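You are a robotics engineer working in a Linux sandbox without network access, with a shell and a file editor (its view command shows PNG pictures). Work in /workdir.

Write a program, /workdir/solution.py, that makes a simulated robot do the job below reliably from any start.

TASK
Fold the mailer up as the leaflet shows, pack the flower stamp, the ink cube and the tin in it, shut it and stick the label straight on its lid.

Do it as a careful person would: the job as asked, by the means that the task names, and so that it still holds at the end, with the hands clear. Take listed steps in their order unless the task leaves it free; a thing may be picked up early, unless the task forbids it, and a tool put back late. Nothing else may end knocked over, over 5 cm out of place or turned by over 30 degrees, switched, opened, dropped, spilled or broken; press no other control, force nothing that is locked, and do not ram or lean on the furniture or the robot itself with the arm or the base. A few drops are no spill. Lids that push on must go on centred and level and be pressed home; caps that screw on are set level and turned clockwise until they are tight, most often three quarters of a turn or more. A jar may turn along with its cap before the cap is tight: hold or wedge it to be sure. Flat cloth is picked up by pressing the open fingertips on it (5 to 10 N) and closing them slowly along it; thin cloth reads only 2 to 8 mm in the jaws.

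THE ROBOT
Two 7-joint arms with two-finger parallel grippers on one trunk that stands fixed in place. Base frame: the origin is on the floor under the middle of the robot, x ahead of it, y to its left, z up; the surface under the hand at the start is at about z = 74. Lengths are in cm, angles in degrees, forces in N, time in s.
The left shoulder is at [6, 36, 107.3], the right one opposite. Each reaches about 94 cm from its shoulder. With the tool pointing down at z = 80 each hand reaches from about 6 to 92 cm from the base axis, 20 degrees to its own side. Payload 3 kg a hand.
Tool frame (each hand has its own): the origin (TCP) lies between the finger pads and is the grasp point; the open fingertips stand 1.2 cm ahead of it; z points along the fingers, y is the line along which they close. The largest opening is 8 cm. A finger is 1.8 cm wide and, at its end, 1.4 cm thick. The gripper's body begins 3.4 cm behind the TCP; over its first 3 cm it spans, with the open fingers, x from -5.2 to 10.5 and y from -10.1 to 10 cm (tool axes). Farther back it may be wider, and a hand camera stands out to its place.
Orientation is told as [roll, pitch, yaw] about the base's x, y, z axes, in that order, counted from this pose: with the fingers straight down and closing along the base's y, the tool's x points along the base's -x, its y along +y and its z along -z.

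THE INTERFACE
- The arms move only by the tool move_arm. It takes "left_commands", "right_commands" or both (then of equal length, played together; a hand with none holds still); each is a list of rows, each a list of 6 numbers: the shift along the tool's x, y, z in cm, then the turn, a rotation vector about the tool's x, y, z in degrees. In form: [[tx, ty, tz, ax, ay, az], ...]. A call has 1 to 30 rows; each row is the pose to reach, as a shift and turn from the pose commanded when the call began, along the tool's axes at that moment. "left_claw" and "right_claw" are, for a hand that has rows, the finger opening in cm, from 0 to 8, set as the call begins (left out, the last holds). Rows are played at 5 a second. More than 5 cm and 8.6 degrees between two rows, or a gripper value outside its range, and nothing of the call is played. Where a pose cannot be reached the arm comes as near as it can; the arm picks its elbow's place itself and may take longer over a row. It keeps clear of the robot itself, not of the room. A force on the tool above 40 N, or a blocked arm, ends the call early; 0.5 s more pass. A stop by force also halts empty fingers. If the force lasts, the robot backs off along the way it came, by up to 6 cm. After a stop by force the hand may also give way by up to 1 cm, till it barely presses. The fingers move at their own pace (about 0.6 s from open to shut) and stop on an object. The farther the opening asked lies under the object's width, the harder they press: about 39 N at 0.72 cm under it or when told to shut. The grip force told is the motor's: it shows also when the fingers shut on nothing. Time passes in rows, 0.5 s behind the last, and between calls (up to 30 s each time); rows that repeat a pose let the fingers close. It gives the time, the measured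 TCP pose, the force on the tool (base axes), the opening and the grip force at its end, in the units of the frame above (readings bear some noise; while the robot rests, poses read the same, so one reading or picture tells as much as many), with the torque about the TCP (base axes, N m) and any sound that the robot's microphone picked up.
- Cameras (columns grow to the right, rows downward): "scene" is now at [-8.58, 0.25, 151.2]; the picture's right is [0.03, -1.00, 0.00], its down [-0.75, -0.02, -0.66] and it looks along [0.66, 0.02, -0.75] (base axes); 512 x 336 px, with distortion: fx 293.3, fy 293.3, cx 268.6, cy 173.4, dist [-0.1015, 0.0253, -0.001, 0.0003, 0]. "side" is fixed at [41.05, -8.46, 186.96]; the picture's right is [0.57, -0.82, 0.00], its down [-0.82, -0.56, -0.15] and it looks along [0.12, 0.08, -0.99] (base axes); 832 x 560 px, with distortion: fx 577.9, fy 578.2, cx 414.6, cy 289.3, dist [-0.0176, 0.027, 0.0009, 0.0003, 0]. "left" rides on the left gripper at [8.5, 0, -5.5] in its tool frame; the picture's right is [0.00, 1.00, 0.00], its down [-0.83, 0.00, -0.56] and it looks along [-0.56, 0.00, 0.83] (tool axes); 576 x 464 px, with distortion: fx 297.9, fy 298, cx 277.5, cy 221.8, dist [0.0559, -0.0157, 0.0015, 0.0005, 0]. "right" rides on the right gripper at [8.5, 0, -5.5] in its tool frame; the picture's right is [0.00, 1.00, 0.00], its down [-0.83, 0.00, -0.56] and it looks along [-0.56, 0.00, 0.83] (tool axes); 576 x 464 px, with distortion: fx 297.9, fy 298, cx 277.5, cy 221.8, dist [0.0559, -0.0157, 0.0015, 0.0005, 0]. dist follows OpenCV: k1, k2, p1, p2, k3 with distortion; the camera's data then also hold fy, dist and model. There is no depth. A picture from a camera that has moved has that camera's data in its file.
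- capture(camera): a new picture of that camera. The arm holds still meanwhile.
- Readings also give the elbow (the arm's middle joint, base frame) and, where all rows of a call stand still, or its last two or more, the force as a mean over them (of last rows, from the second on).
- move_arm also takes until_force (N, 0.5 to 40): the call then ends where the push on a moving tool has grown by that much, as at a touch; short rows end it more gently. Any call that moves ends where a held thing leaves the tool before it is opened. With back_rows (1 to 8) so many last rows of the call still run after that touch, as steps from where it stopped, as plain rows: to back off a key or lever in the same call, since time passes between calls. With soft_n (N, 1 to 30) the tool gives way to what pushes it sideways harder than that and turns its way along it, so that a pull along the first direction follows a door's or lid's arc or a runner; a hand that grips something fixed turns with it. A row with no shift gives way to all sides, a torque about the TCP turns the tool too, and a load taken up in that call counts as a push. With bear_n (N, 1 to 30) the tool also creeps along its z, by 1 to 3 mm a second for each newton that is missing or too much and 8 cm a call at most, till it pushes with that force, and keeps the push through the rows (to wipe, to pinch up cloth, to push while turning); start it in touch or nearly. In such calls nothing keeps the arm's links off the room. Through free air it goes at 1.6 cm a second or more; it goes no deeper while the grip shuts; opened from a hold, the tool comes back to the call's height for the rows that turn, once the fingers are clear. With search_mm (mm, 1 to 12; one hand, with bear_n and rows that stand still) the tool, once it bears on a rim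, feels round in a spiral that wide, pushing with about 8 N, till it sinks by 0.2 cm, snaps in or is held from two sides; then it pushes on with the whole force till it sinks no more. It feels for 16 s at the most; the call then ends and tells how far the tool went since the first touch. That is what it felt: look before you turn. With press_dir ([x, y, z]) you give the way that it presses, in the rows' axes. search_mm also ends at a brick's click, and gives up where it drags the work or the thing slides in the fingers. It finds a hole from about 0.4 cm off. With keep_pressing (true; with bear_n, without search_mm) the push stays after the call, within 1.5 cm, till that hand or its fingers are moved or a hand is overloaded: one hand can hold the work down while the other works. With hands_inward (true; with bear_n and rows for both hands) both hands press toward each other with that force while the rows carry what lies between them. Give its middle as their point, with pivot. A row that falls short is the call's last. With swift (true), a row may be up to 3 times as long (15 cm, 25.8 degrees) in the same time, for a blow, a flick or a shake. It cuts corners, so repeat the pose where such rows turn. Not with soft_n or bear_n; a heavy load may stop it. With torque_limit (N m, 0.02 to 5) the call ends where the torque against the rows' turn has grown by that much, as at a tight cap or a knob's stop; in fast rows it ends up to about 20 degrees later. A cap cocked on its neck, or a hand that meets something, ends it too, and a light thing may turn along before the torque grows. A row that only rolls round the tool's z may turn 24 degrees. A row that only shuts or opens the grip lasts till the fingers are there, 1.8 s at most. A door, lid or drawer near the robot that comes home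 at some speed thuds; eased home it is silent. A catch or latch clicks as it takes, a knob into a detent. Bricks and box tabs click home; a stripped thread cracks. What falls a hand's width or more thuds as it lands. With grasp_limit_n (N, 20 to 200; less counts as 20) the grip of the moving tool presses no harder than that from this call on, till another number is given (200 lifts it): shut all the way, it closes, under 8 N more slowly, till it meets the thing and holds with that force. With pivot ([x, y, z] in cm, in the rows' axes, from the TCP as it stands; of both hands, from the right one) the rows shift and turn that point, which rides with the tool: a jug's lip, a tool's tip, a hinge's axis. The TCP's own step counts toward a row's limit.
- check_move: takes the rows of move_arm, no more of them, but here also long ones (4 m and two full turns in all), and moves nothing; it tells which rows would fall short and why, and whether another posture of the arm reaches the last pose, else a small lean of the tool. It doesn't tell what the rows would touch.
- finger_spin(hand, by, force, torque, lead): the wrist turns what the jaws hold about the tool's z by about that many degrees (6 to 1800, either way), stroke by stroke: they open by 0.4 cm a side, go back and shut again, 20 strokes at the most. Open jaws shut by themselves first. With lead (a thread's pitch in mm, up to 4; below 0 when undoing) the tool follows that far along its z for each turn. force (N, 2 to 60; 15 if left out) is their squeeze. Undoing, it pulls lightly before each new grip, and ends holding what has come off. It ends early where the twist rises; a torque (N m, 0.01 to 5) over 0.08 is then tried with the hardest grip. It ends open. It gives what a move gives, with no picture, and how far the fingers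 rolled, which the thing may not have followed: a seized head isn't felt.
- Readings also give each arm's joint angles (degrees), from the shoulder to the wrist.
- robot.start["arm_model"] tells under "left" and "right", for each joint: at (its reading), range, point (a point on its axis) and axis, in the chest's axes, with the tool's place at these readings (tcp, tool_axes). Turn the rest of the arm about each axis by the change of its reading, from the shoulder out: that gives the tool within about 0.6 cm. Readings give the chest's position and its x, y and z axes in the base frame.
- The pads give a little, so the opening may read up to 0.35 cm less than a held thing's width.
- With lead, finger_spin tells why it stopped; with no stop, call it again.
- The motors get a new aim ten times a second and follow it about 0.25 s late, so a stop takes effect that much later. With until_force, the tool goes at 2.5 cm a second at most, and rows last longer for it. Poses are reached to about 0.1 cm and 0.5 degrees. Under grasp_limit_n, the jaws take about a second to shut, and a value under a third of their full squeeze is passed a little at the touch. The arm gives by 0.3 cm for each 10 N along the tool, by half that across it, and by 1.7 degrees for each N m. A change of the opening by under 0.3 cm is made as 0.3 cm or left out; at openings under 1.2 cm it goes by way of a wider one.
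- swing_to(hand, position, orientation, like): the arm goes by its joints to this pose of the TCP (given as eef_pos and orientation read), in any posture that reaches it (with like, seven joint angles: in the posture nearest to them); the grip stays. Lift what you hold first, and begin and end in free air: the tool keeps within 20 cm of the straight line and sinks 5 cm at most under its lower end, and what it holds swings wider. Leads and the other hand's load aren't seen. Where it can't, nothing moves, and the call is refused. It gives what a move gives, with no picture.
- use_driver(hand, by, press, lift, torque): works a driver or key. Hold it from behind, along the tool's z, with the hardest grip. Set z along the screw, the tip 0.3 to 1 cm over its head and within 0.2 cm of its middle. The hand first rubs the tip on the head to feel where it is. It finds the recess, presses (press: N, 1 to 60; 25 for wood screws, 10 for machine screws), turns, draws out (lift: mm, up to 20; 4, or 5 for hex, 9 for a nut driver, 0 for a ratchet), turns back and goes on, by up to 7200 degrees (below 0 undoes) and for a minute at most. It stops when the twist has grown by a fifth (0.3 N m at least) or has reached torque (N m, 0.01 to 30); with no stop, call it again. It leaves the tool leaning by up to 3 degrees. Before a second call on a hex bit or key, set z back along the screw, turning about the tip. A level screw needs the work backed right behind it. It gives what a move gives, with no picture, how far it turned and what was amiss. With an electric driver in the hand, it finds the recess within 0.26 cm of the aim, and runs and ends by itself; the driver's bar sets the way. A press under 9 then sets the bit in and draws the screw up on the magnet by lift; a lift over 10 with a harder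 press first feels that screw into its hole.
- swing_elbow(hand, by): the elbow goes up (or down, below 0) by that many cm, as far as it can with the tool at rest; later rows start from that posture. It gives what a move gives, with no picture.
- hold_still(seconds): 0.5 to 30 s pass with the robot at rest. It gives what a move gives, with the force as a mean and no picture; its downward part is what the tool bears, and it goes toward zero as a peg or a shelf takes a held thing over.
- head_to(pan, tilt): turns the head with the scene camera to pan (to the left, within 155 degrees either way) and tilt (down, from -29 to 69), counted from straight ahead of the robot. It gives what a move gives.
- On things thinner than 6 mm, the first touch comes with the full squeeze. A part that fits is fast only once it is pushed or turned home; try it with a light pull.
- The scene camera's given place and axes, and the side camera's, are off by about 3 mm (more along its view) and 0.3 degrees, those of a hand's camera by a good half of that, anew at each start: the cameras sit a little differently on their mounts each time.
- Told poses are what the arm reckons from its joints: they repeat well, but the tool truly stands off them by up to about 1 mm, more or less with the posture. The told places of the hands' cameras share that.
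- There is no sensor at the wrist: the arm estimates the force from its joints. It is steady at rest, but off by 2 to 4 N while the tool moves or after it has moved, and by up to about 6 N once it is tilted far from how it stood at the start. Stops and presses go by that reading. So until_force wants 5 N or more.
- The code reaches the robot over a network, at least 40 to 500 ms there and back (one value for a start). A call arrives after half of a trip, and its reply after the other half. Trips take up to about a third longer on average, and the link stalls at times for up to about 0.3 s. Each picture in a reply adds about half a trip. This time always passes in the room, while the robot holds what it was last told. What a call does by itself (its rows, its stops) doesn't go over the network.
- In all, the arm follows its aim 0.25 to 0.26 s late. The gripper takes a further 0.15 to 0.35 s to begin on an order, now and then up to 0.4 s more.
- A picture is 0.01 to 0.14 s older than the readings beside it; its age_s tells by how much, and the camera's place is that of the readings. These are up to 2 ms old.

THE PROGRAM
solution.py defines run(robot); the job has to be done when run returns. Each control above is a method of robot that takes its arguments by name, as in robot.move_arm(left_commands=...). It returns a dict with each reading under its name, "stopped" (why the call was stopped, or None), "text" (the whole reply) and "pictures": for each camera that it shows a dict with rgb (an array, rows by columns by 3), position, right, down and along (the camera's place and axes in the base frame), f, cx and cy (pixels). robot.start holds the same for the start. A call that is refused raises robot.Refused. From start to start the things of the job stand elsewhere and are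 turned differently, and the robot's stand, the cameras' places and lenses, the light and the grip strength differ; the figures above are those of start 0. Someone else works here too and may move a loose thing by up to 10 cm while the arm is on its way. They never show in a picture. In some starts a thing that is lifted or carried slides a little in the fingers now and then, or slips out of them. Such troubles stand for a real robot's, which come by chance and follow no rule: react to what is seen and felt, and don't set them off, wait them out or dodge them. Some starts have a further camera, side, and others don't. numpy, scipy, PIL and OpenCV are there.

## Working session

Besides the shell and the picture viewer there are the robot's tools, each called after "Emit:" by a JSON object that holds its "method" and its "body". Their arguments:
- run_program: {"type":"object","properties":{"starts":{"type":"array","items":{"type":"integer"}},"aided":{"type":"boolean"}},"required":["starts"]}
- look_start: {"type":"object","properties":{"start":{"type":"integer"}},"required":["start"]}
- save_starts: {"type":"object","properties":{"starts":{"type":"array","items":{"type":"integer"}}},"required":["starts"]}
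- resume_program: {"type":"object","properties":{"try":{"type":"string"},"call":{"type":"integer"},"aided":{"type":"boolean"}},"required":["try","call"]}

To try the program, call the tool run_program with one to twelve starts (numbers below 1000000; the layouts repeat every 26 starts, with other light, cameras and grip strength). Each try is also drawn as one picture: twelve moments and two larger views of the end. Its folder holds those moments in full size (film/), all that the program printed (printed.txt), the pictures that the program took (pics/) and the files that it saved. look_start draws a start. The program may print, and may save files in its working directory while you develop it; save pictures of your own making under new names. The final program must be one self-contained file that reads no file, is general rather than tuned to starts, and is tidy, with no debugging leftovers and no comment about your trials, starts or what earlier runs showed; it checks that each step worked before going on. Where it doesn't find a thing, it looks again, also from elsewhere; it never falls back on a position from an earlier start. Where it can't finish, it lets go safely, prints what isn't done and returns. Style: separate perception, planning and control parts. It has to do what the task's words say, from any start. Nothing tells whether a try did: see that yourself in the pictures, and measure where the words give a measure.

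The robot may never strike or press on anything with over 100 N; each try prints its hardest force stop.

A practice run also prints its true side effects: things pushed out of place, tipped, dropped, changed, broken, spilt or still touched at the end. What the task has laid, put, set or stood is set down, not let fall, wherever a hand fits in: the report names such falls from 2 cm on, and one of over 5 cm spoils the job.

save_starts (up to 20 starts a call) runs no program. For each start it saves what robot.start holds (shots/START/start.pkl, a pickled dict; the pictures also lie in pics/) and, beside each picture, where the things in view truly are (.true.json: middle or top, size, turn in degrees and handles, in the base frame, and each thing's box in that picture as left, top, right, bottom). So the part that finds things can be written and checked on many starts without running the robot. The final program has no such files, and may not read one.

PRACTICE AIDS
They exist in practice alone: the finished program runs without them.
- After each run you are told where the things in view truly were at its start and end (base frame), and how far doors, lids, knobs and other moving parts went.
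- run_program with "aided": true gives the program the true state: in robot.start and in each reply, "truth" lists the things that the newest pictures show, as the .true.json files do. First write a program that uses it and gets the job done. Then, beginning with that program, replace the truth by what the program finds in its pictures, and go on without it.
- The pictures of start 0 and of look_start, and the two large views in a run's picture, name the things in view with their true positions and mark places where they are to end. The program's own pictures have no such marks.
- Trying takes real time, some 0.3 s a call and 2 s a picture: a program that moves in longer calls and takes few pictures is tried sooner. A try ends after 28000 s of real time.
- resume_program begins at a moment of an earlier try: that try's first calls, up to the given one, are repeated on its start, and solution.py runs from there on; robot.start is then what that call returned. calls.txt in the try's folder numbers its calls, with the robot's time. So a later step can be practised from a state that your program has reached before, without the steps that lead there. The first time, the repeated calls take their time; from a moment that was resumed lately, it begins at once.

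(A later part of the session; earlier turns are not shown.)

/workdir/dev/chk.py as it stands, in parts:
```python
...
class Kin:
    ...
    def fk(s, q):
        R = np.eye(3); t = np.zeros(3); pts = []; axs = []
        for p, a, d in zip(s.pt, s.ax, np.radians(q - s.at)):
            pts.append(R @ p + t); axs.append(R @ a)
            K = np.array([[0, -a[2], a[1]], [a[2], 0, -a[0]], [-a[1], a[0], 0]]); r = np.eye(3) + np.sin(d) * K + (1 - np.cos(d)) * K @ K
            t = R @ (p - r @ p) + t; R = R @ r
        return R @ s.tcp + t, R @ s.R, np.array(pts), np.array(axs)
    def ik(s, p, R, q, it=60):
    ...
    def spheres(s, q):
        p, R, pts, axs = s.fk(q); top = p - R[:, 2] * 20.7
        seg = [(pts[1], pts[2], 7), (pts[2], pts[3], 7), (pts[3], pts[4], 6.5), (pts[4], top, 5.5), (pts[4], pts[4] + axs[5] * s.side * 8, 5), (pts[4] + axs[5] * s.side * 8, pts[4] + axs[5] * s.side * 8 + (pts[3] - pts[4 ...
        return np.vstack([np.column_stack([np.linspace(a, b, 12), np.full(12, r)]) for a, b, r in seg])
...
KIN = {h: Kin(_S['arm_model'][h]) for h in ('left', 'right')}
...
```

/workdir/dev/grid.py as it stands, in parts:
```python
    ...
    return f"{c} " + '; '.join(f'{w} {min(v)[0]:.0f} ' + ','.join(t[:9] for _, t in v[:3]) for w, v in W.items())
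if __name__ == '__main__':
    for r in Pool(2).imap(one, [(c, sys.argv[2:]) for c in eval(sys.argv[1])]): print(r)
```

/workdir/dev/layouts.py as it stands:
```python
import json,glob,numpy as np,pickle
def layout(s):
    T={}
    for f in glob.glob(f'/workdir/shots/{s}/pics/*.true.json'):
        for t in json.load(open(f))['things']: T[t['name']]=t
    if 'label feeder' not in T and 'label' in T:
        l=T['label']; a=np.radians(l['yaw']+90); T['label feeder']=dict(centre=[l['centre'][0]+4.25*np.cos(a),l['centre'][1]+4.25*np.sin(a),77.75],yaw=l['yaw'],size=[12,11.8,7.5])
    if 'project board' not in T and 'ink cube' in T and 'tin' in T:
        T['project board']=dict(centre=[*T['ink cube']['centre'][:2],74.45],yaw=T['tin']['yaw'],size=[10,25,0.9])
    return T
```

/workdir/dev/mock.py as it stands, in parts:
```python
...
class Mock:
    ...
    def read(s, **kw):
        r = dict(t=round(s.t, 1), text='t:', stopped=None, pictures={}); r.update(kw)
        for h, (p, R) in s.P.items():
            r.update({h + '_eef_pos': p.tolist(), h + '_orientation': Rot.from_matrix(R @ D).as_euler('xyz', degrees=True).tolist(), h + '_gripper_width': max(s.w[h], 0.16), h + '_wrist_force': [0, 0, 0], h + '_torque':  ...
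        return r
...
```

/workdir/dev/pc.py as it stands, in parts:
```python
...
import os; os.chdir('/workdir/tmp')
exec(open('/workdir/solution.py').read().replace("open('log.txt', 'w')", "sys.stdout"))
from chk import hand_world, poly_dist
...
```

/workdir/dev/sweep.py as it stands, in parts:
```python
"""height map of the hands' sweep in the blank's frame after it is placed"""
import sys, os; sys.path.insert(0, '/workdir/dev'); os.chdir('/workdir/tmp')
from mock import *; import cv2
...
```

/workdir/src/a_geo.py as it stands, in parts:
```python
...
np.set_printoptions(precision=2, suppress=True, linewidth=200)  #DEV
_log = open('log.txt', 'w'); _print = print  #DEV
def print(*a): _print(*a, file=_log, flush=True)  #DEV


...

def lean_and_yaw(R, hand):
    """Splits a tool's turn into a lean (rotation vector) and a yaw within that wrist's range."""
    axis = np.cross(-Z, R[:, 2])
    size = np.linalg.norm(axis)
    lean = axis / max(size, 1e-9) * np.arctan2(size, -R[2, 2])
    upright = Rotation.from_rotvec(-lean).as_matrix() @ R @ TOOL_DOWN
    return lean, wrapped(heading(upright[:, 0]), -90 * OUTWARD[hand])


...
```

View /workdir/tmp/lab.png

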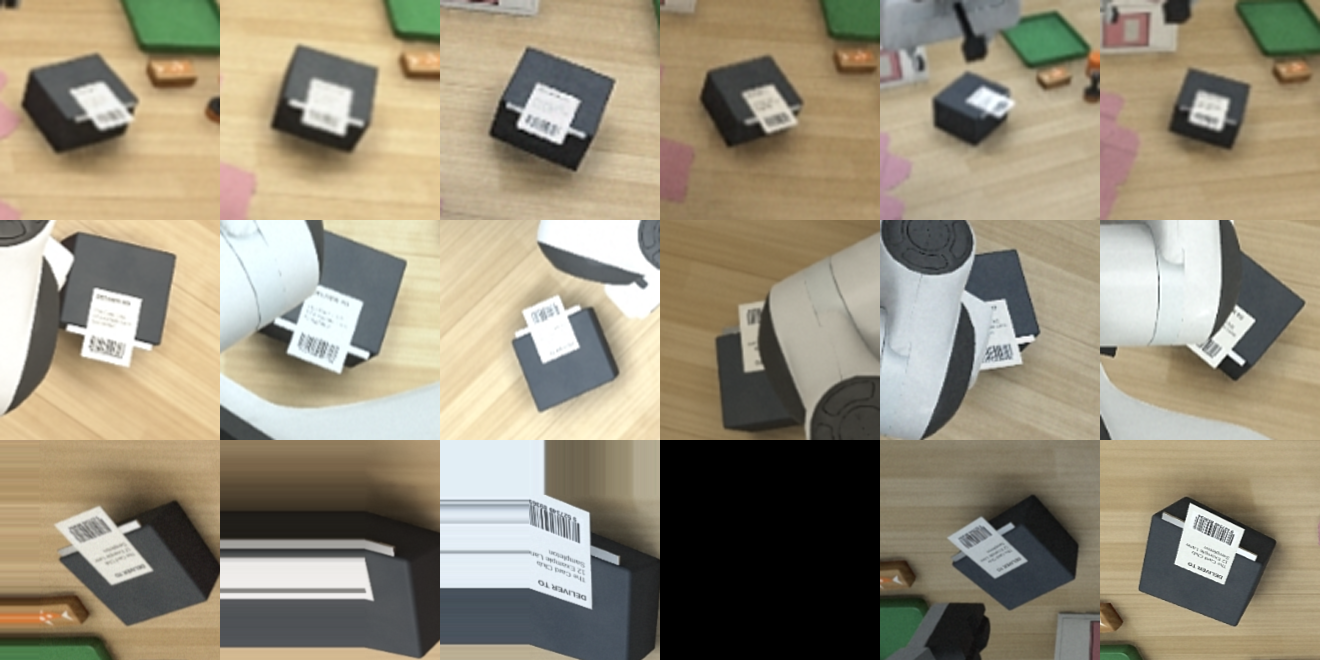

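View /workdir/tmp/leaf.png

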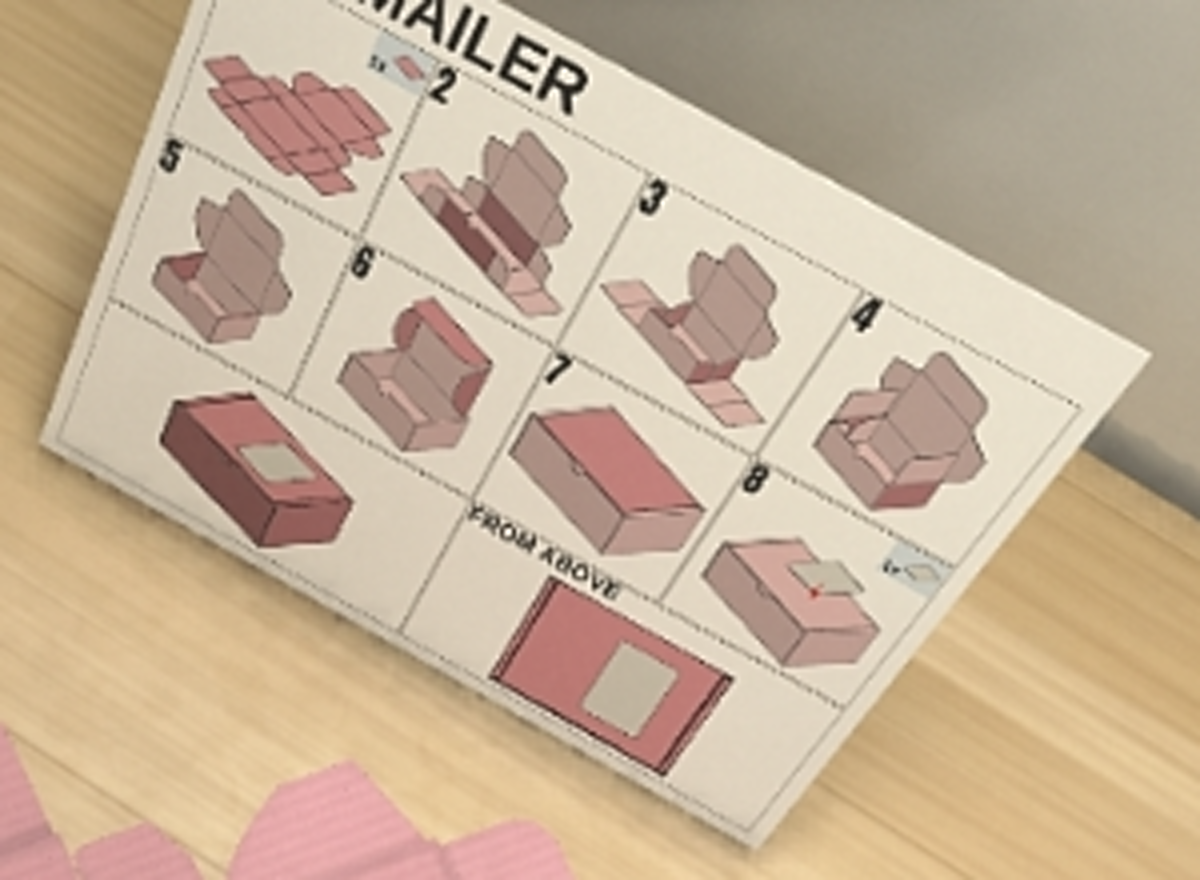

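```bash
cd /workdir && python3 -c "
import json
d=json.load(open('shots/0/pics/000_scene.true.json'))
print([k for k in d])
for k in d:
    if k!='things': print(k, d[k])
for t in d['things']:
    if t['name'] in ('label','mailer lid','mailer tuck flap') or 'goal' in t['name']: print(t)
"; ls runs | tail -8; ls runs/050_start25; sed -n 1,90p dev/chk.py | head -100
```

```text
['time_s', 'things']
time_s 0.0
{'name': 'label', 'centre': [63.3, -33.8, 81.5], 'size': [5.6, 8.0, 0.0], 'yaw': -69.0, 'tilt': 0, 'foot_top_z': [81.4, 81.6], 'box': [359, 142, 385, 161]}
{'name': 'mailer lid', 'centre': [72.1, -11.7, 74.1], 'moves': 'turns', 'axis': [-0.57, -0.82, 0.0], 'pivot': [67.4, -8.5, 74.1], 'now': 0.0, 'shut_open': [90.0, 0.0], 'box': [279, 132, 330, 166]}
044_start25
045_start25
046_start25
047_start25
048_start25
049_start25
050_start25
051_start25
calls.txt
deep.pkl
film
film.png
left_ears.pkl
log.txt
over.pkl
pics
printed.txt
right_ears.pkl
solution.py
walls.pkl
"""offline checker: hand / arm geometry against the mailer"""
import itertools, pickle, os
import numpy as np, cv2
from scipy.spatial.transform import Rotation as Rot
from scipy.spatial import cKDTree
def _boxpts(x, y, z, d=0.4):
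    g = [np.linspace(a, b, max(2, int(abs(b - a) / d) + 2)) for a, b in (x, y, z)]
    P = np.array(np.meshgrid(*g, indexing='ij')).reshape(3, -1).T
    on = np.zeros(len(P), bool)
    for k, (a, b) in enumerate((x, y, z)): on |= (P[:, k] == a) | (P[:, k] == b)
    return P[on]
def hand_parts(w):
    F = []
    for s in (1, -1):
        p = _boxpts((-.9, .9), (0, 1), (-3.4, 1.2), 0.2); p[:, 1] *= np.interp(p[:, 2], [-3.4, -2.2, -0.3, 1.2], [2.6, 2.6, 1.5, 1.4]); p[:, 0] *= np.interp(p[:, 2], [-3.4, -0.3, 1.2], [1.17, 1.0, 1.0]); p[:, 1] = s * (p[:, 1] + w / 2); F.append(p)
    B = _boxpts((-1, 1), (-10.1, 10.1), (-10.5, -3.4), 0.2); B[:, 0] *= np.interp(abs(B[:, 1]), [0, 3, 10.1], [3.15, 3.1, 2.1]) * np.interp(B[:, 2], [-7, -3.4], [1, 0.7])
    C = _boxpts((-1.1, 1.1), (-1.8, 1.8), (-1.1, 1.1)) @ Rot.from_euler('y', -34, degrees=True).as_matrix().T + [9.3, 0, -6.7]
    C = np.vstack([C, np.linspace([3, 0, -9.6], [8.5, 0, -7.3], 10)])
    a = np.linspace(0, 6.28, 40); FL = np.array([[4.5 * np.cos(t), 4.5 * np.sin(t), z] for t in a for z in np.arange(-26, -10.5, 0.7)])
    return dict(finger=np.vstack(F), body=B[::3], block=_boxpts((-5.2, -3), (-2.2, 2.2), (-7.9, -3.8)), cam=C, flange=FL, plug=_boxpts((-1, 1), (-10, -4), (-12.6, -10.5)))
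_HP = {}
def hand_world(p, R, w):
    if w not in _HP: _HP[w] = hand_parts(w)
    return {k: v @ R.T + p for k, v in _HP[w].items()}
def poly_dist(P, poly):
    o = poly[0]; n = np.cross(poly[1] - o, poly[-1] - o); n /= np.linalg.norm(n); u = (poly[1] - o) / np.linalg.norm(poly[1] - o); v = np.cross(n, u)
    q = np.column_stack([(P - o) @ u, (P - o) @ v]); h = (P - o) @ n; V = np.column_stack([(poly - o) @ u, (poly - o) @ v])
    d = np.full(len(P), 1e9); inside = np.zeros(len(P), bool)
    for a, b in zip(V, np.roll(V, -1, 0)):
        t = np.clip((q - a) @ (b - a) / ((b - a) @ (b - a)), 0, 1); d = np.minimum(d, np.linalg.norm(q - a - t[:, None] * (b - a), axis=1))
        with np.errstate(all='ignore'): inside ^= ((a[1] > q[:, 1]) != (b[1] > q[:, 1])) & (q[:, 0] < (b[0] - a[0]) * (q[:, 1] - a[1]) / (b[1] - a[1]) + a[0])
    d[inside] = 0
    return np.hypot(d, h).min() - 0.075
class Kin:
    def __init__(s, m):
        s.at = np.array(m['at']); s.rng = np.array(m['range']); s.pt = np.array(m['point']) + [0, 0, 107.3]; s.ax = np.array(m['axis']); s.ax /= np.linalg.norm(s.ax, axis=1)[:, None]
        s.side = -np.sign(s.pt[0][1]) * np.sign(s.ax[5][1]); s.tcp = np.array(m['tcp']) + [0, 0, 107.3]; s.R = np.array(m['tool_axes']).T
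    def fk(s, q):
        R = np.eye(3); t = np.zeros(3); pts = []; axs = []
        for p, a, d in zip(s.pt, s.ax, np.radians(q - s.at)):
            pts.append(R @ p + t); axs.append(R @ a)
            K = np.array([[0, -a[2], a[1]], [a[2], 0, -a[0]], [-a[1], a[0], 0]]); r = np.eye(3) + np.sin(d) * K + (1 - np.cos(d)) * K @ K
            t = R @ (p - r @ p) + t; R = R @ r
        return R @ s.tcp + t, R @ s.R, np.array(pts), np.array(axs)
    def ik(s, p, R, q, it=60):
        q = np.array(q, float); mid = np.array([0, 0, 0, 110, 0, 70, -45.]); wt = np.array([.3, .3, 1, .3, .5, .5, .05])
        for i in range(it):
            p0, R0_, pts, axs = s.fk(q)
            e = np.r_[p - p0, 30 * Rot.from_matrix(R @ R0_.T).as_rotvec()]
            J = np.vstack([np.cross(axs, p0 - pts).T, 30 * axs.T]); Ji = J.T @ np.linalg.inv(J @ J.T + 2 * np.eye(6))
            n = np.linalg.norm(e); dq = Ji @ (e * min(1, 8 / (n + 1e-9)))
            if i < it - 8: dq += (np.eye(7) - Ji @ J) @ (np.radians(mid - q) * wt * 0.3)
            q = np.clip(q + np.degrees(dq), s.rng[:, 0], s.rng[:, 1])
        return q, n
    def spheres(s, q):
        p, R, pts, axs = s.fk(q); top = p - R[:, 2] * 20.7
        seg = [(pts[1], pts[2], 7), (pts[2], pts[3], 7), (pts[3], pts[4], 6.5), (pts[4], top, 5.5), (pts[4], pts[4] + axs[5] * s.side * 8, 5), (pts[4] + axs[5] * s.side * 8, pts[4] + axs[5] * s.side * 8 + (pts[3] - pts[4]) * 0.4, 3.5)]
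        return np.vstack([np.column_stack([np.linspace(a, b, 12), np.full(12, r)]) for a, b, r in seg])
_S = pickle.load(open('/workdir/shots/4/start.pkl', 'rb'))
KIN = {h: Kin(_S['arm_model'][h]) for h in ('left', 'right')}
MA = np.array([[0, 1., 0], [-1, 0, 0], [0, 0, 1]])
def report(tag, hands, polys, centres=((40, 0), (56, -8)), lim=1.0, Q={}):
    """hands: {side: (p, R, w)} in the mailer frame"""
    out = []; H = {h: hand_world(*v) for h, v in hands.items()}
    for h, parts in H.items():
        for k, P in parts.items():
            if P[:, 2].min() < lim: out.append(f'{h[0]}.{k}|table {P[:, 2].min():.2f}')
            for n, poly in polys.items():
                d = poly_dist(P, poly)
                if d < lim and not (k == 'finger' and d > 0.4): out.append(f'{h[0]}.{k}|{n} {d:.2f}')
    A = {h: np.vstack(list(p.values())) for h, p in H.items()}
    if len(A) == 2: out.append(f"hands {cKDTree(A['left']).query(A['right'])[0].min():.1f}")
    for c in centres:
        c = np.array([*c, 74.]); S = {}; txt = []
        for h, (p, R, w) in hands.items():
            key = (h, tuple(c)); q, e = KIN[h].ik(c + MA @ p, MA @ R, Q.get(key, KIN[h].at)); 
            if e < 0.3: Q[key] = q
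            m = np.minimum(q - KIN[h].rng[:, 0], KIN[h].rng[:, 1] - q)
            if e > 0.3 or m.min() < 8: txt.append(f'{h[0]}:err{e:.1f} j{m.argmin() + 1}={q[m.argmin()]:.0f}')
            sp = KIN[h].spheres(q); sp[:, :3] = (sp[:, :3] - c) @ MA; S[h] = sp
            for n in ('lid', 'tuck', 'Lw', 'Rw'):
                if n in polys:
                    d = min(poly_dist(x[None, :3], polys[n]) - x[3] for x in sp[24:])
                    if d < 2: txt.append(f'{h[0]}arm|{n} {d:.1f}')
        if len(S) == 2:
            d = (np.linalg.norm(S['left'][:, None, :3] - S['right'][None, :, :3], axis=2) - S['left'][:, None, 3] - S['right'][None, :, 3]).min()
            for a, b in (('left', 'right'), ('right', 'left')): d = min(d, (cKDTree(A[a]).query(S[b][:, :3])[0] - S[b][:, 3]).min())
            txt.append(f'arms {d:.1f}')
        out.append('[' + ' '.join(txt) + ']')
    print(tag, ' '.join(out))
```

```bash
cd /workdir && cat tmp/tab.py; python3 -c "
import pickle, numpy as np
S=pickle.load(open('shots/4/start.pkl','rb'))
for h in ('left','right'):
    m=S['arm_model'][h]
    for k in m: print(h,k,np.round(m[k],2).tolist() if not isinstance(m[k],str) else m[k])
print([k for k in S])
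"
```

```text
import sys; sys.path.insert(0,'dev')
from cam import *; import pickle, json, glob
ims=[]
for s in range(26):
    d=pickle.load(open(f'shots/{s}/start.pkl','rb'))
    c=Cam(d['pictures']['side']); c2=Cam(d['pictures']['scene'])
    ex=np.array([0,-1,0]); ey=np.array([1,0,0])
    im=c2.ortho([0,0,74],ex,ey,(-75,75),(15,105),0.4)[...,::-1].copy()
    for x in range(20,101,20):
        for y in range(-60,61,20): cv2.circle(im,(int((-y+75)/0.4),int((105-x)/0.4)),2,(255,0,0),-1)
    cv2.putText(im,str(s),(5,20),0,0.7,(0,255,255),2)
    ims.append(im)
while len(ims)%4: ims.append(ims[0]*0)
cv2.imwrite('tmp/a.png',np.vstack([np.hstack(ims[i:i+4]) for i in range(0,len(ims),4)]))
left at [5.45, 7.69, -0.24, 120.64, 0.0, 51.73, 5.17]
left range [[-164.0, 164.0], [-99.0, 99.0], [-164.0, 164.0], [6.0, 174.0], [-164.0, 164.0], [-33.0, 179.0], [-209.0, 119.0]]
left point [[6.0, 36.0, 0.0], [6.0, 36.0, 0.0], [10.21, 35.6, 31.32], [18.35, 34.86, 30.21], [53.45, 31.67, 12.87], [53.45, 31.67, 12.87], [62.2, 30.87, 2.16]]
left axis [[0.0, 0.0, -1.0], [0.09, 1.0, 0.0], [-0.13, 0.01, -0.99], [0.09, 1.0, 0.0], [-0.78, 0.07, 0.62], [0.09, 1.0, 0.0], [0.0, -0.0, 1.0]]Traceback (most recent call last):
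  File "<string>", line 6, in <module>
    for k in m: print(h,k,np.round(m[k],2).tolist() if not isinstance(m[k],str) else m[k])
                          ~~~~~~~~^^^^^^^^
    return _wrapfunc(a, 'round', decimals=decimals, out=out)
    return _wrapit(obj, method, *args, **kwds)
    result = getattr(arr, method)(*args, **kwds)
numpy._core._exceptions._UFuncOutputCastingError: Cannot cast ufunc 'multiply' output from dtype('float64') to dtype('bool') with casting rule 'same_kind'
```

```bash
cd /workdir && cat > dev/lab_ik.py <<'E'
import sys; sys.path.insert(0,'/workdir/dev')
import numpy as np
from chk import KIN, hand_world
from layouts import layout
g={}; exec(open('/workdir/src/a_geo.py').read().replace("open('log.txt', 'w')","sys.stdout"),{**g,'sys':sys} and (g.update(sys=sys) or g))
tool,turn,Z,X=g['tool'],g['turn'],g['Z'],g['X']
def track(h,poses,q):
    K=KIN[h]; worst=99; err=0; low=999; wj=0
    for P in poses:
        q,e=K.ik(P.p,P.R,q,it=16); m=np.minimum(q-K.rng[:,0],K.rng[:,1]-q)
        if m.min()<worst: worst=m.min(); wj=m.argmin()+1
        err=max(err,e); S=K.spheres(q); low=min(low,(S[:,2]-S[:,3]).min())
    return q,err,worst,wj,low
if __name__=='__main__':
  for s in (16,19,7,23,13,24,11,25,0,22,3):
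    l=layout(s)['label']; u=turn(Z,l['yaw']-90)@X; p=np.array(l['centre'])+3.3*u
    print(s,p.round(0),l['yaw'])
    for h in ('right','left'):
      for side in (1,-1):
        cam=turn(Z,90*side)@u
        yaw=g['lean_and_yaw'](tool(p,cam).R,h)[1]
        if (h=='right' and not -75<yaw<250) or (h=='left' and not -250<yaw<75): continue
        out=[]
        start=tool((52,-20 if h=='right' else 10,100),-X); q,_=KIN[h].ik(start.p,start.R,KIN[h].at)
        a=tool(p+10*Z,cam)
        q,*_=track(h,[g['between'](start,a,t,h) for t in np.linspace(0,1,20)],q)
        for lean in (25,35,45,55):
            b=tool(p,cam,lean*u[:2])
            q2,err,worst,wj,low=track(h,[g['between'](a,b,t,h) for t in np.linspace(0,1,14)],q)
            out.append(f'{lean}: e{err:.0f} j{wj}m{worst:.0f} z{low:.0f}')
        print('   ',h,'cam',('right' if side>0 else 'left'),f'yaw {yaw:.0f}',' | '.join(out),q2.round().astype(int))
E
OMP_NUM_THREADS=1 python3 dev/lab_ik.py
```

```text
16 [ 42. -27.  82.] -67.0
    right cam right yaw 113 25: e2 j7m0 z95 | 35: e6 j7m0 z93 | 45: e21 j6m0 z86 | 55: e29 j4m0 z84 [ -15   36   14  174  -15  -33 -111]
    right cam left yaw -67 25: e0 j4m6 z95 | 35: e0 j5m0 z93 | 45: e23 j6m0 z90 | 55: e29 j4m0 z84 [-21  38  19 174 -15 -33  65]
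    left cam right yaw -247 25: e0 j7m26 z93 | 35: e0 j7m26 z92 | 45: e0 j7m26 z90 | 55: e0 j7m26 z87 [  75   57   -6   75  -56   68 -143]
    left cam left yaw -67 25: e0 j2m49 z93 | 35: e0 j2m47 z92 | 45: e0 j2m45 z90 | 55: e0 j2m42 z87 [ 76  57  -7  75 -55  67  37]
19 [ 42. -37.  82.] -74.0
    right cam right yaw 106 25: e8 j7m0 z95 | 35: e22 j7m0 z93 | 45: e16 j4m0 z89 | 55: e17 j4m0 z86 [  75  -92 -123  174    7  -33 -201]
    right cam left yaw -74 25: e0 j4m4 z95 | 35: e0 j4m3 z93 | 45: e0 j4m3 z91 | 55: e18 j4m0 z86 [  73  -96 -122  174   10  -33  -26]
    left cam left yaw -74 25: e0 j4m21 z92 | 35: e0 j4m21 z90 | 45: e0 j2m19 z87 | 55: e0 j2m13 z84 [ 80  86 -21  26 -35  75  15]
7 [ 44. -29.  82.] -107.0
    right cam right yaw 73 25: e0 j4m11 z95 | 35: e0 j4m10 z93 | 45: e0 j4m10 z91 | 55: e0 j4m10 z88 [  13   10    6  161 -140   48   82]
    left cam right yaw 73 25: e4 j7m0 z90 | 35: e4 j7m0 z87 | 45: e4 j7m0 z83 | 55: e4 j7m0 z79 [119  94 -69  90  65  16 119]
    left cam left yaw -107 25: e0 j2m49 z91 | 35: e0 j2m49 z89 | 45: e0 j2m49 z88 | 55: e0 j2m49 z88 [ 66  50  -3  89 -93  35  37]
23 [ 46. -21.  82.] -106.0
    right cam right yaw 74 25: e0 j4m18 z95 | 35: e0 j4m17 z93 | 45: e0 j4m17 z91 | 55: e0 j4m17 z88 [  22   14    8  154 -125   48   76]
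    left cam right yaw 74 25: e3 j7m0 z90 | 35: e3 j7m0 z87 | 45: e3 j7m0 z83 | 55: e3 j7m0 z79 [115  76 -54 107  55  -4 119]
    left cam left yaw -106 25: e0 j6m54 z91 | 35: e0 j6m53 z90 | 45: e0 j6m55 z90 | 55: e0 j6m55 z88 [  55   41    4  104 -108   38   47]
13 [ 51. -20.  82.] -111.0
    right cam right yaw 69 25: e0 j4m27 z94 | 35: e0 j4m27 z93 | 45: e0 j4m26 z91 | 55: e0 j4m26 z88 [  21   19    7  145 -119   47   71]
    right cam left yaw 249 25: e10 j7m0 z94 | 35: e10 j7m0 z93 | 45: e10 j7m0 z91 | 55: e10 j7m0 z88 [  22   19    6  145 -119   47 -109]
    left cam right yaw 69 25: e1 j7m0 z90 | 35: e1 j7m0 z87 | 45: e2 j7m0 z83 | 55: e2 j7m0 z79 [ 99  67 -43 105  40 -15 116]
    left cam left yaw -111 25: e0 j6m51 z91 | 35: e0 j6m44 z89 | 45: e0 j6m46 z89 | 55: e0 j6m47 z88 [  48   44    6   99 -117   32   46]
24 [ 55. -39.  82.] -120.0
    right cam right yaw 60 25: e0 j4m28 z94 | 35: e0 j4m27 z93 | 45: e0 j4m27 z91 | 55: e0 j5m26 z88 [  -2   19    4  144 -138   42   75]
    right cam left yaw 240 25: e17 j7m0 z94 | 35: e17 j7m0 z93 | 45: e17 j7m0 z91 | 55: e17 j7m0 z88 [  -1   19    3  144 -138   42 -105]
    left cam right yaw 60 25: e24 j4m0 z91 | 35: e26 j2m0 z83 | 45: e22 j4m0 z83 | 55: e22 j4m0 z79 [ 84  96 -65  45  43  16 119]
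    left cam left yaw -120 25: e27 j4m0 z82 | 35: e21 j4m0 z81 | 45: e22 j4m0 z83 | 55: e19 j4m0 z81 [ 65  80 -20  44 -47  17  -9]
11 [ 50. -51.  82.] -68.0
    right cam right yaw 112 25: e1 j7m0 z95 | 35: e11 j7m0 z93 | 45: e17 j7m0 z91 | 55: e21 j7m0 z88 [  -4   19  -23  146  120   52 -209]
    right cam left yaw -68 25: e0 j4m26 z95 | 35: e0 j4m25 z93 | 45: e0 j4m25 z91 | 55: e0 j4m25 z88 [-21  18  -6 146 119  47 -72]
    left cam right yaw -248 25: e39 j2m0 z82 | 35: e33 j2m0 z82 | 45: e34 j2m0 z82 | 55: e47 j2m0 z82 [  77   94  -24   12  -20   87 -171]
    left cam left yaw -68 25: e39 j4m0 z86 | 35: e34 j2m0 z82 | 45: e34 j2m0 z81 | 55: e34 j4m0 z82 [ 74  99 -26   6 -18  95   6]
25 [ 52. -39.  82.] -76.0
    right cam right yaw 104 25: e0 j6m15 z90 | 35: e4 j7m0 z93 | 45: e7 j7m0 z91 | 55: e17 j7m0 z88 [  54   29  -56  152  152   53 -209]
    left cam left yaw -76 25: e32 j4m0 z83 | 35: e33 j4m0 z83 | 45: e30 j2m0 z82 | 55: e28 j4m0 z82 [ 69  99 -32   6 -19  79   3]
0 [ 60. -35.  82.] -69.0
    right cam right yaw 111 25: e0 j6m24 z90 | 35: e0 j6m8 z87 | 45: e4 j6m0 z84 | 55: e12 j6m0 z81 [ -37   45   25  144  -24  -33 -113]
    right cam left yaw -69 25: e0 j6m24 z91 | 35: e0 j6m9 z87 | 45: e3 j6m0 z84 | 55: e0 j5m17 z88 [  5  24  -7 135 147  37 -73]
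    left cam right yaw -249 25: e24 j4m0 z81 | 35: e22 j4m0 z82 | 45: e27 j4m0 z82 | 55: e34 j4m0 z82 [  70   91  -35   21  -16   70 -174]
    left cam left yaw -69 25: e34 j2m0 z85 | 35: e38 j2m0 z83 | 45: e24 j4m0 z83 | 55: e33 j2m0 z83 [ 58  94 -30  14 -17  90  -4]
22 [ 69. -42.  82.] -57.0
    right cam right yaw 123 25: e0 j6m44 z93 | 35: e0 j7m8 z93 | 45: e7 j7m0 z91 | 55: e12 j7m0 z88 [  11   37  -23  117  118   47 -209]
    right cam left yaw -57 25: e0 j6m46 z93 | 35: e0 j6m47 z93 | 45: e0 j6m48 z91 | 55: e0 j6m49 z88 [-10  34   1 116 113  37 -57]
    left cam right yaw -237 25: e37 j2m0 z82 | 35: e37 j2m0 z82 | 45: e37 j2m0 z82 | 55: e37 j2m0 z82 [  60   99  -23    6  -19   94 -174]
    left cam left yaw -57 25: e44 j2m17 z86 | 35: e44 j2m17 z86 | 45: e44 j2m16 z86 | 55: e44 j2m0 z82 [ 55  99 -28   6 -15 112  -1]
3 [ 56. -48.  82.] -90.0
    right cam right yaw 90 25: e0 j6m20 z90 | 35: e0 j6m3 z87 | 45: e8 j6m0 z84 | 55: e18 j6m0 z81 [ -37   40   14  151  -18  -33 -104]
    left cam left yaw -90 25: e34 j2m0 z83 | 35: e37 j4m0 z84 | 45: e44 j2m0 z82 | 55: e44 j2m0 z83 [ 64  92 -36  21 -11  71  -9]
```

```bash
cd /workdir && cat > dev/lab_ik2.py <<'E'
import sys; sys.path.insert(0,'/workdir/dev')
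import numpy as np
from lab_ik import *
from multiprocessing import Pool
from chk import Rot
def solve(K,P,q,it=45):
    q=np.array(q,float)
    for i in range(it):
        p0,R0,pts,axs=K.fk(q); e=np.r_[P.p-p0,30*Rot.from_matrix(P.R@R0.T).as_rotvec()]
        J=np.vstack([np.cross(axs,p0-pts).T,30*axs.T]); Ji=J.T@np.linalg.inv(J@J.T+2*np.eye(6)); n=np.linalg.norm(e)
        dq=Ji@(e*min(1,15/(n+1e-9)))
        if i<it-6:
            gq=np.exp(-(q-K.rng[:,0])/15)-np.exp(-(K.rng[:,1]-q)/15); gq[1]-=q[1]/900;  gq[2]-=q[2]/900
            dq+=(np.eye(7)-Ji@J)@gq*0.4
        q=np.clip(q+np.degrees(dq),K.rng[:,0],K.rng[:,1])
    return q,n,np.minimum(q-K.rng[:,0],K.rng[:,1]-q)
def best(h,P):
    K=KIN[h]; b=(-1,None)
    for j5 in (-130,0,130):
      for j7 in (-130,-20,70):
        q,n,m=solve(K,P,[0,25,0,130,j5,50,j7])
        if n<0.2 and m.min()>b[0]: b=(m.min(),q,m.argmin()+1)
    return b
def one(s):
    l=layout(s)['label']; u=turn(Z,l['yaw']-90)@X; p=np.array(l['centre'])+3.3*u; out=f'{s} {p[:2].round(0)} {l["yaw"]}'
    for h,side in (('right',1),('right',-1),('left',-1)):
        out+=f' | {h[0]}{side}'
        for lean in (45,):
            b=best(h,tool(p,turn(Z,90*side)@u,lean*u[:2])); out+=f' {b[0]:.0f}'+('' if b[1] is None else f' j{b[2]} {b[1].round().astype(int)}')
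    return out
if __name__=='__main__':
    for r in Pool(2).imap(one,range(26)): print(r)
    for xc in (41,45,50):
      for yc in (-5,2,10):
        out=f'{xc},{yc}'
        for h,side in (('right',1),('right',-1),('left',1),('left',-1)):
            b=best(h,tool((xc-3.5,yc-2,82.5),turn(Z,90*side)@-X,(-45,0))); out+=f' | {h[0]}{side} {b[0]:.0f}'+('' if b[1] is None else f' {b[1].round().astype(int)}')
        print(out)
E
OMP_NUM_THREADS=1 python3 dev/lab_ik2.py | sed 's/  */ /g'
```

```text
0 [ 60. -35.] -69.0 | r1 20 j5 [ -77 65 61 129 -144 18 -17] | r-1 26 j5 [ 19 25 -17 131 138 26 -59] | l-1 -1
1 [ 56. -28.] -90.0 | r1 15 j5 [ 94 66 -65 139 149 32 -173] | r-1 13 j5 [ 90 60 -64 138 151 29 -2] | l-1 38 j2 [ 58 61 -4 68 -59 40 11]
2 [ 58. -35.] -73.0 | r1 16 j5 [ -80 64 63 134 -148 24 -10] | r-1 19 j5 [ 28 24 -25 135 145 27 -59] | l-1 -1
3 [ 56. -48.] -90.0 | r1 17 j7 [ 67 66 -69 143 145 55 -192] | r-1 17 j5 [ 22 25 -32 136 147 28 -56] | l-1 -1
4 [ 59. -38.] -98.0 | r1 16 j5 [ 79 65 -65 136 148 34 -177] | r-1 13 j5 [ 73 55 -62 134 151 29 -10] | l-1 -1
5 [ 57. -51.] -66.0 | r1 31 j6 [ -89 60 51 125 -121 -2 -53] | r-1 41 j4 [-31 23 12 133 110 27 -60] | l-1 -1
6 [ 60. -29.] -63.0 | r1 20 j5 [ -69 64 61 128 -144 18 -16] | r-1 26 j5 [ 25 25 -16 130 138 26 -58] | l-1 -1
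7 [ 44. -29.] -107.0 | r1 18 j4 [ 42 10 -27 156 -140 30 81] | r-1 17 j4 [ 22 9 -8 157 -139 32 -102] | l-1 49 j2 [ 65 50 -4 89 -76 28 21]
8 [ 55. -37.] -94.0 | r1 13 j5 [ 87 66 -67 145 151 40 -180] | r-1 10 j5 [ 79 52 -64 143 154 33 -16] | l-1 -1
9 [ 50. -29.] -84.0 | r1 9 j5 [ 105 66 -67 153 155 42 -179] | r-1 7 j5 [ 98 54 -67 151 157 36 -14] | l-1 41 j2 [ 64 58 -3 73 -59 48 20]
10 [ 63. -25.] -113.0 | r1 50 j5 [ 32 30 -21 123 -114 18 60] | r-1 49 j5 [ 19 28 -7 124 -115 24 -124] | l-1 36 j2 [ 48 63 -3 69 -65 15 -7]
11 [ 50. -51.] -68.0 | r1 36 j2 [-104 63 56 136 -128 3 -54] | r-1 31 j4 [-35 17 12 143 115 31 -67] | l-1 -1
12 [ 50. -36.] -59.0 | r1 23 j5 [ -96 68 60 143 -141 14 -41] | r-1 26 j4 [-21 15 16 148 130 29 -74] | l-1 -1
13 [ 51. -20.] -111.0 | r1 36 j6 [ 104 63 -55 134 127 3 -126] | r-1 35 j6 [103 62 -55 134 128 2 52] | l-1 55 j2 [ 45 44 7 98 -100 24 29]
14 [ 48. -35.] -110.0 | r1 18 j5 [ -14 12 16 152 -146 32 73] | r-1 18 j5 [ -6 12 8 152 -146 31 -105] | l-1 37 j2 [ 63 62 -2 68 -64 30 4]
15 [ 62. -35.] -74.0 | r1 18 j5 [ -74 62 61 127 -146 21 -8] | r-1 21 j5 [ 28 28 -25 129 143 25 -54] | l-1 -1
16 [ 42. -27.] -67.0 | r1 6 j5 [ 118 62 -69 166 158 54 -192] | r-1 -1 | l-1 45 j2 [ 69 54 -1 78 -52 63 33]
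17 [ 62. -25.] -105.0 | r1 37 j5 [ -2 27 13 127 -127 27 54] | r-1 37 j5 [ 3 27 7 126 -127 25 -124] | l-1 38 j2 [ 51 61 -4 70 -65 22 1]
18 [ 56. -29.] -71.0 | r1 18 j5 [ 91 65 -69 145 146 54 -191] | r-1 13 j5 [ 47 25 -36 138 151 28 -57] | l-1 25 j2 [ 62 74 -4 44 -47 62 13]
19 [ 42. -37.] -74.0 | r1 10 j5 [-11 5 7 163 154 33 97] | r-1 10 j5 [ 9 5 -12 163 154 34 -81] | l-1 19 j2 [ 75 80 -6 32 -41 73 14]
20 [ 52. -29.] -114.0 | r1 31 j4 [ 34 18 -21 143 -127 26 73] | r-1 31 j4 [ 21 17 -9 143 -126 29 -111] | l-1 44 j2 [ 57 55 -4 80 -75 19 10]
21 [ 53. -30.] -108.0 | r1 27 j5 [ -7 17 14 144 -137 31 66] | r-1 27 j5 [ 0 17 8 143 -137 30 -112] | l-1 41 j2 [ 58 58 -4 75 -68 26 8]
22 [ 69. -42.] -57.0 | r1 29 j6 [-64 61 46 116 -71 -4 -94] | r-1 59 j4 [ -8 34 1 115 102 27 -44] | l-1 -1
23 [ 46. -21.] -106.0 | r1 27 j5 [ 117 67 -58 144 137 10 -131] | r-1 27 j5 [116 66 -58 144 137 9 48] | l-1 58 j2 [ 52 41 6 103 -95 30 33]
24 [ 55. -39.] -120.0 | r1 31 j5 [ -13 19 10 141 -133 30 65] | r-1 31 j5 [ -6 18 4 140 -133 29 -113] | l-1 19 j2 [ 59 80 -4 39 -41 26 -28]
25 [ 52. -39.] -76.0 | r1 14 j5 [ -97 68 64 144 -150 26 -18] | r-1 17 j5 [ 18 17 -21 145 147 30 -68] | l-1 -1
41,-5 | r1 31 [ 133 60 -56 142 129 1 -125] | r-1 31 [133 59 -56 141 132 0 52] | l1 42 [ 53 23 7 132 -93 40 -127] | l-1 42 [ 66 23 -6 132 -91 36 53]
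41,2 | r1 32 [ 64 17 -9 142 -101 34 60] | r-1 32 [ 50 17 5 142 -102 37 -121] | l1 32 [ 50 17 5 142 -102 37 -121] | l-1 32 [ 64 17 -9 142 -101 34 60]
41,10 | r1 43 [ 66 24 -6 131 -89 36 52] | r-1 43 [ 54 24 7 131 -92 40 -128] | l1 30 [134 60 -57 143 133 2 51] | l-1 29 [ 135 60 -57 143 132 3 -126]
45,-5 | r1 34 [ 127 62 -57 138 130 4 -130] | r-1 32 [127 61 -57 138 132 3 48] | l1 45 [ 51 25 5 129 -95 38 -130] | l-1 46 [ 64 25 -9 128 -92 33 51]
45,2 | r1 36 [ 63 20 -13 138 -103 30 59] | r-1 36 [ 47 19 3 138 -105 35 -123] | l1 36 [ 47 19 3 138 -105 35 -123] | l-1 36 [ 63 20 -13 138 -103 30 59]
45,10 | r1 47 [ 64 26 -8 127 -90 33 50] | r-1 47 [ 51 26 5 127 -94 38 -131] | l1 30 [128 62 -58 139 134 5 46] | l-1 32 [ 128 62 -58 139 132 5 -132]
50,-5 | r1 35 [ 59 19 -20 139 -119 25 66] | r-1 35 [ 39 18 -1 139 -119 30 -118] | l1 51 [ 48 28 3 123 -96 35 -133] | l-1 51 [ 61 28 -11 123 -93 29 47]
50,2 | r1 43 [ 62 24 -17 131 -105 26 57] | r-1 42 [ 44 23 1 132 -107 32 -126] | l1 42 [ 44 23 1 132 -107 32 -126] | l-1 43 [ 62 24 -17 131 -105 26 57]
50,10 | r1 52 [ 61 29 -10 122 -91 30 46] | r-1 52 [ 48 29 3 122 -95 35 -134] | l1 34 [ 38 17 -1 140 -120 30 -117] | l-1 34 [ 56 18 -18 140 -121 25 66]
```

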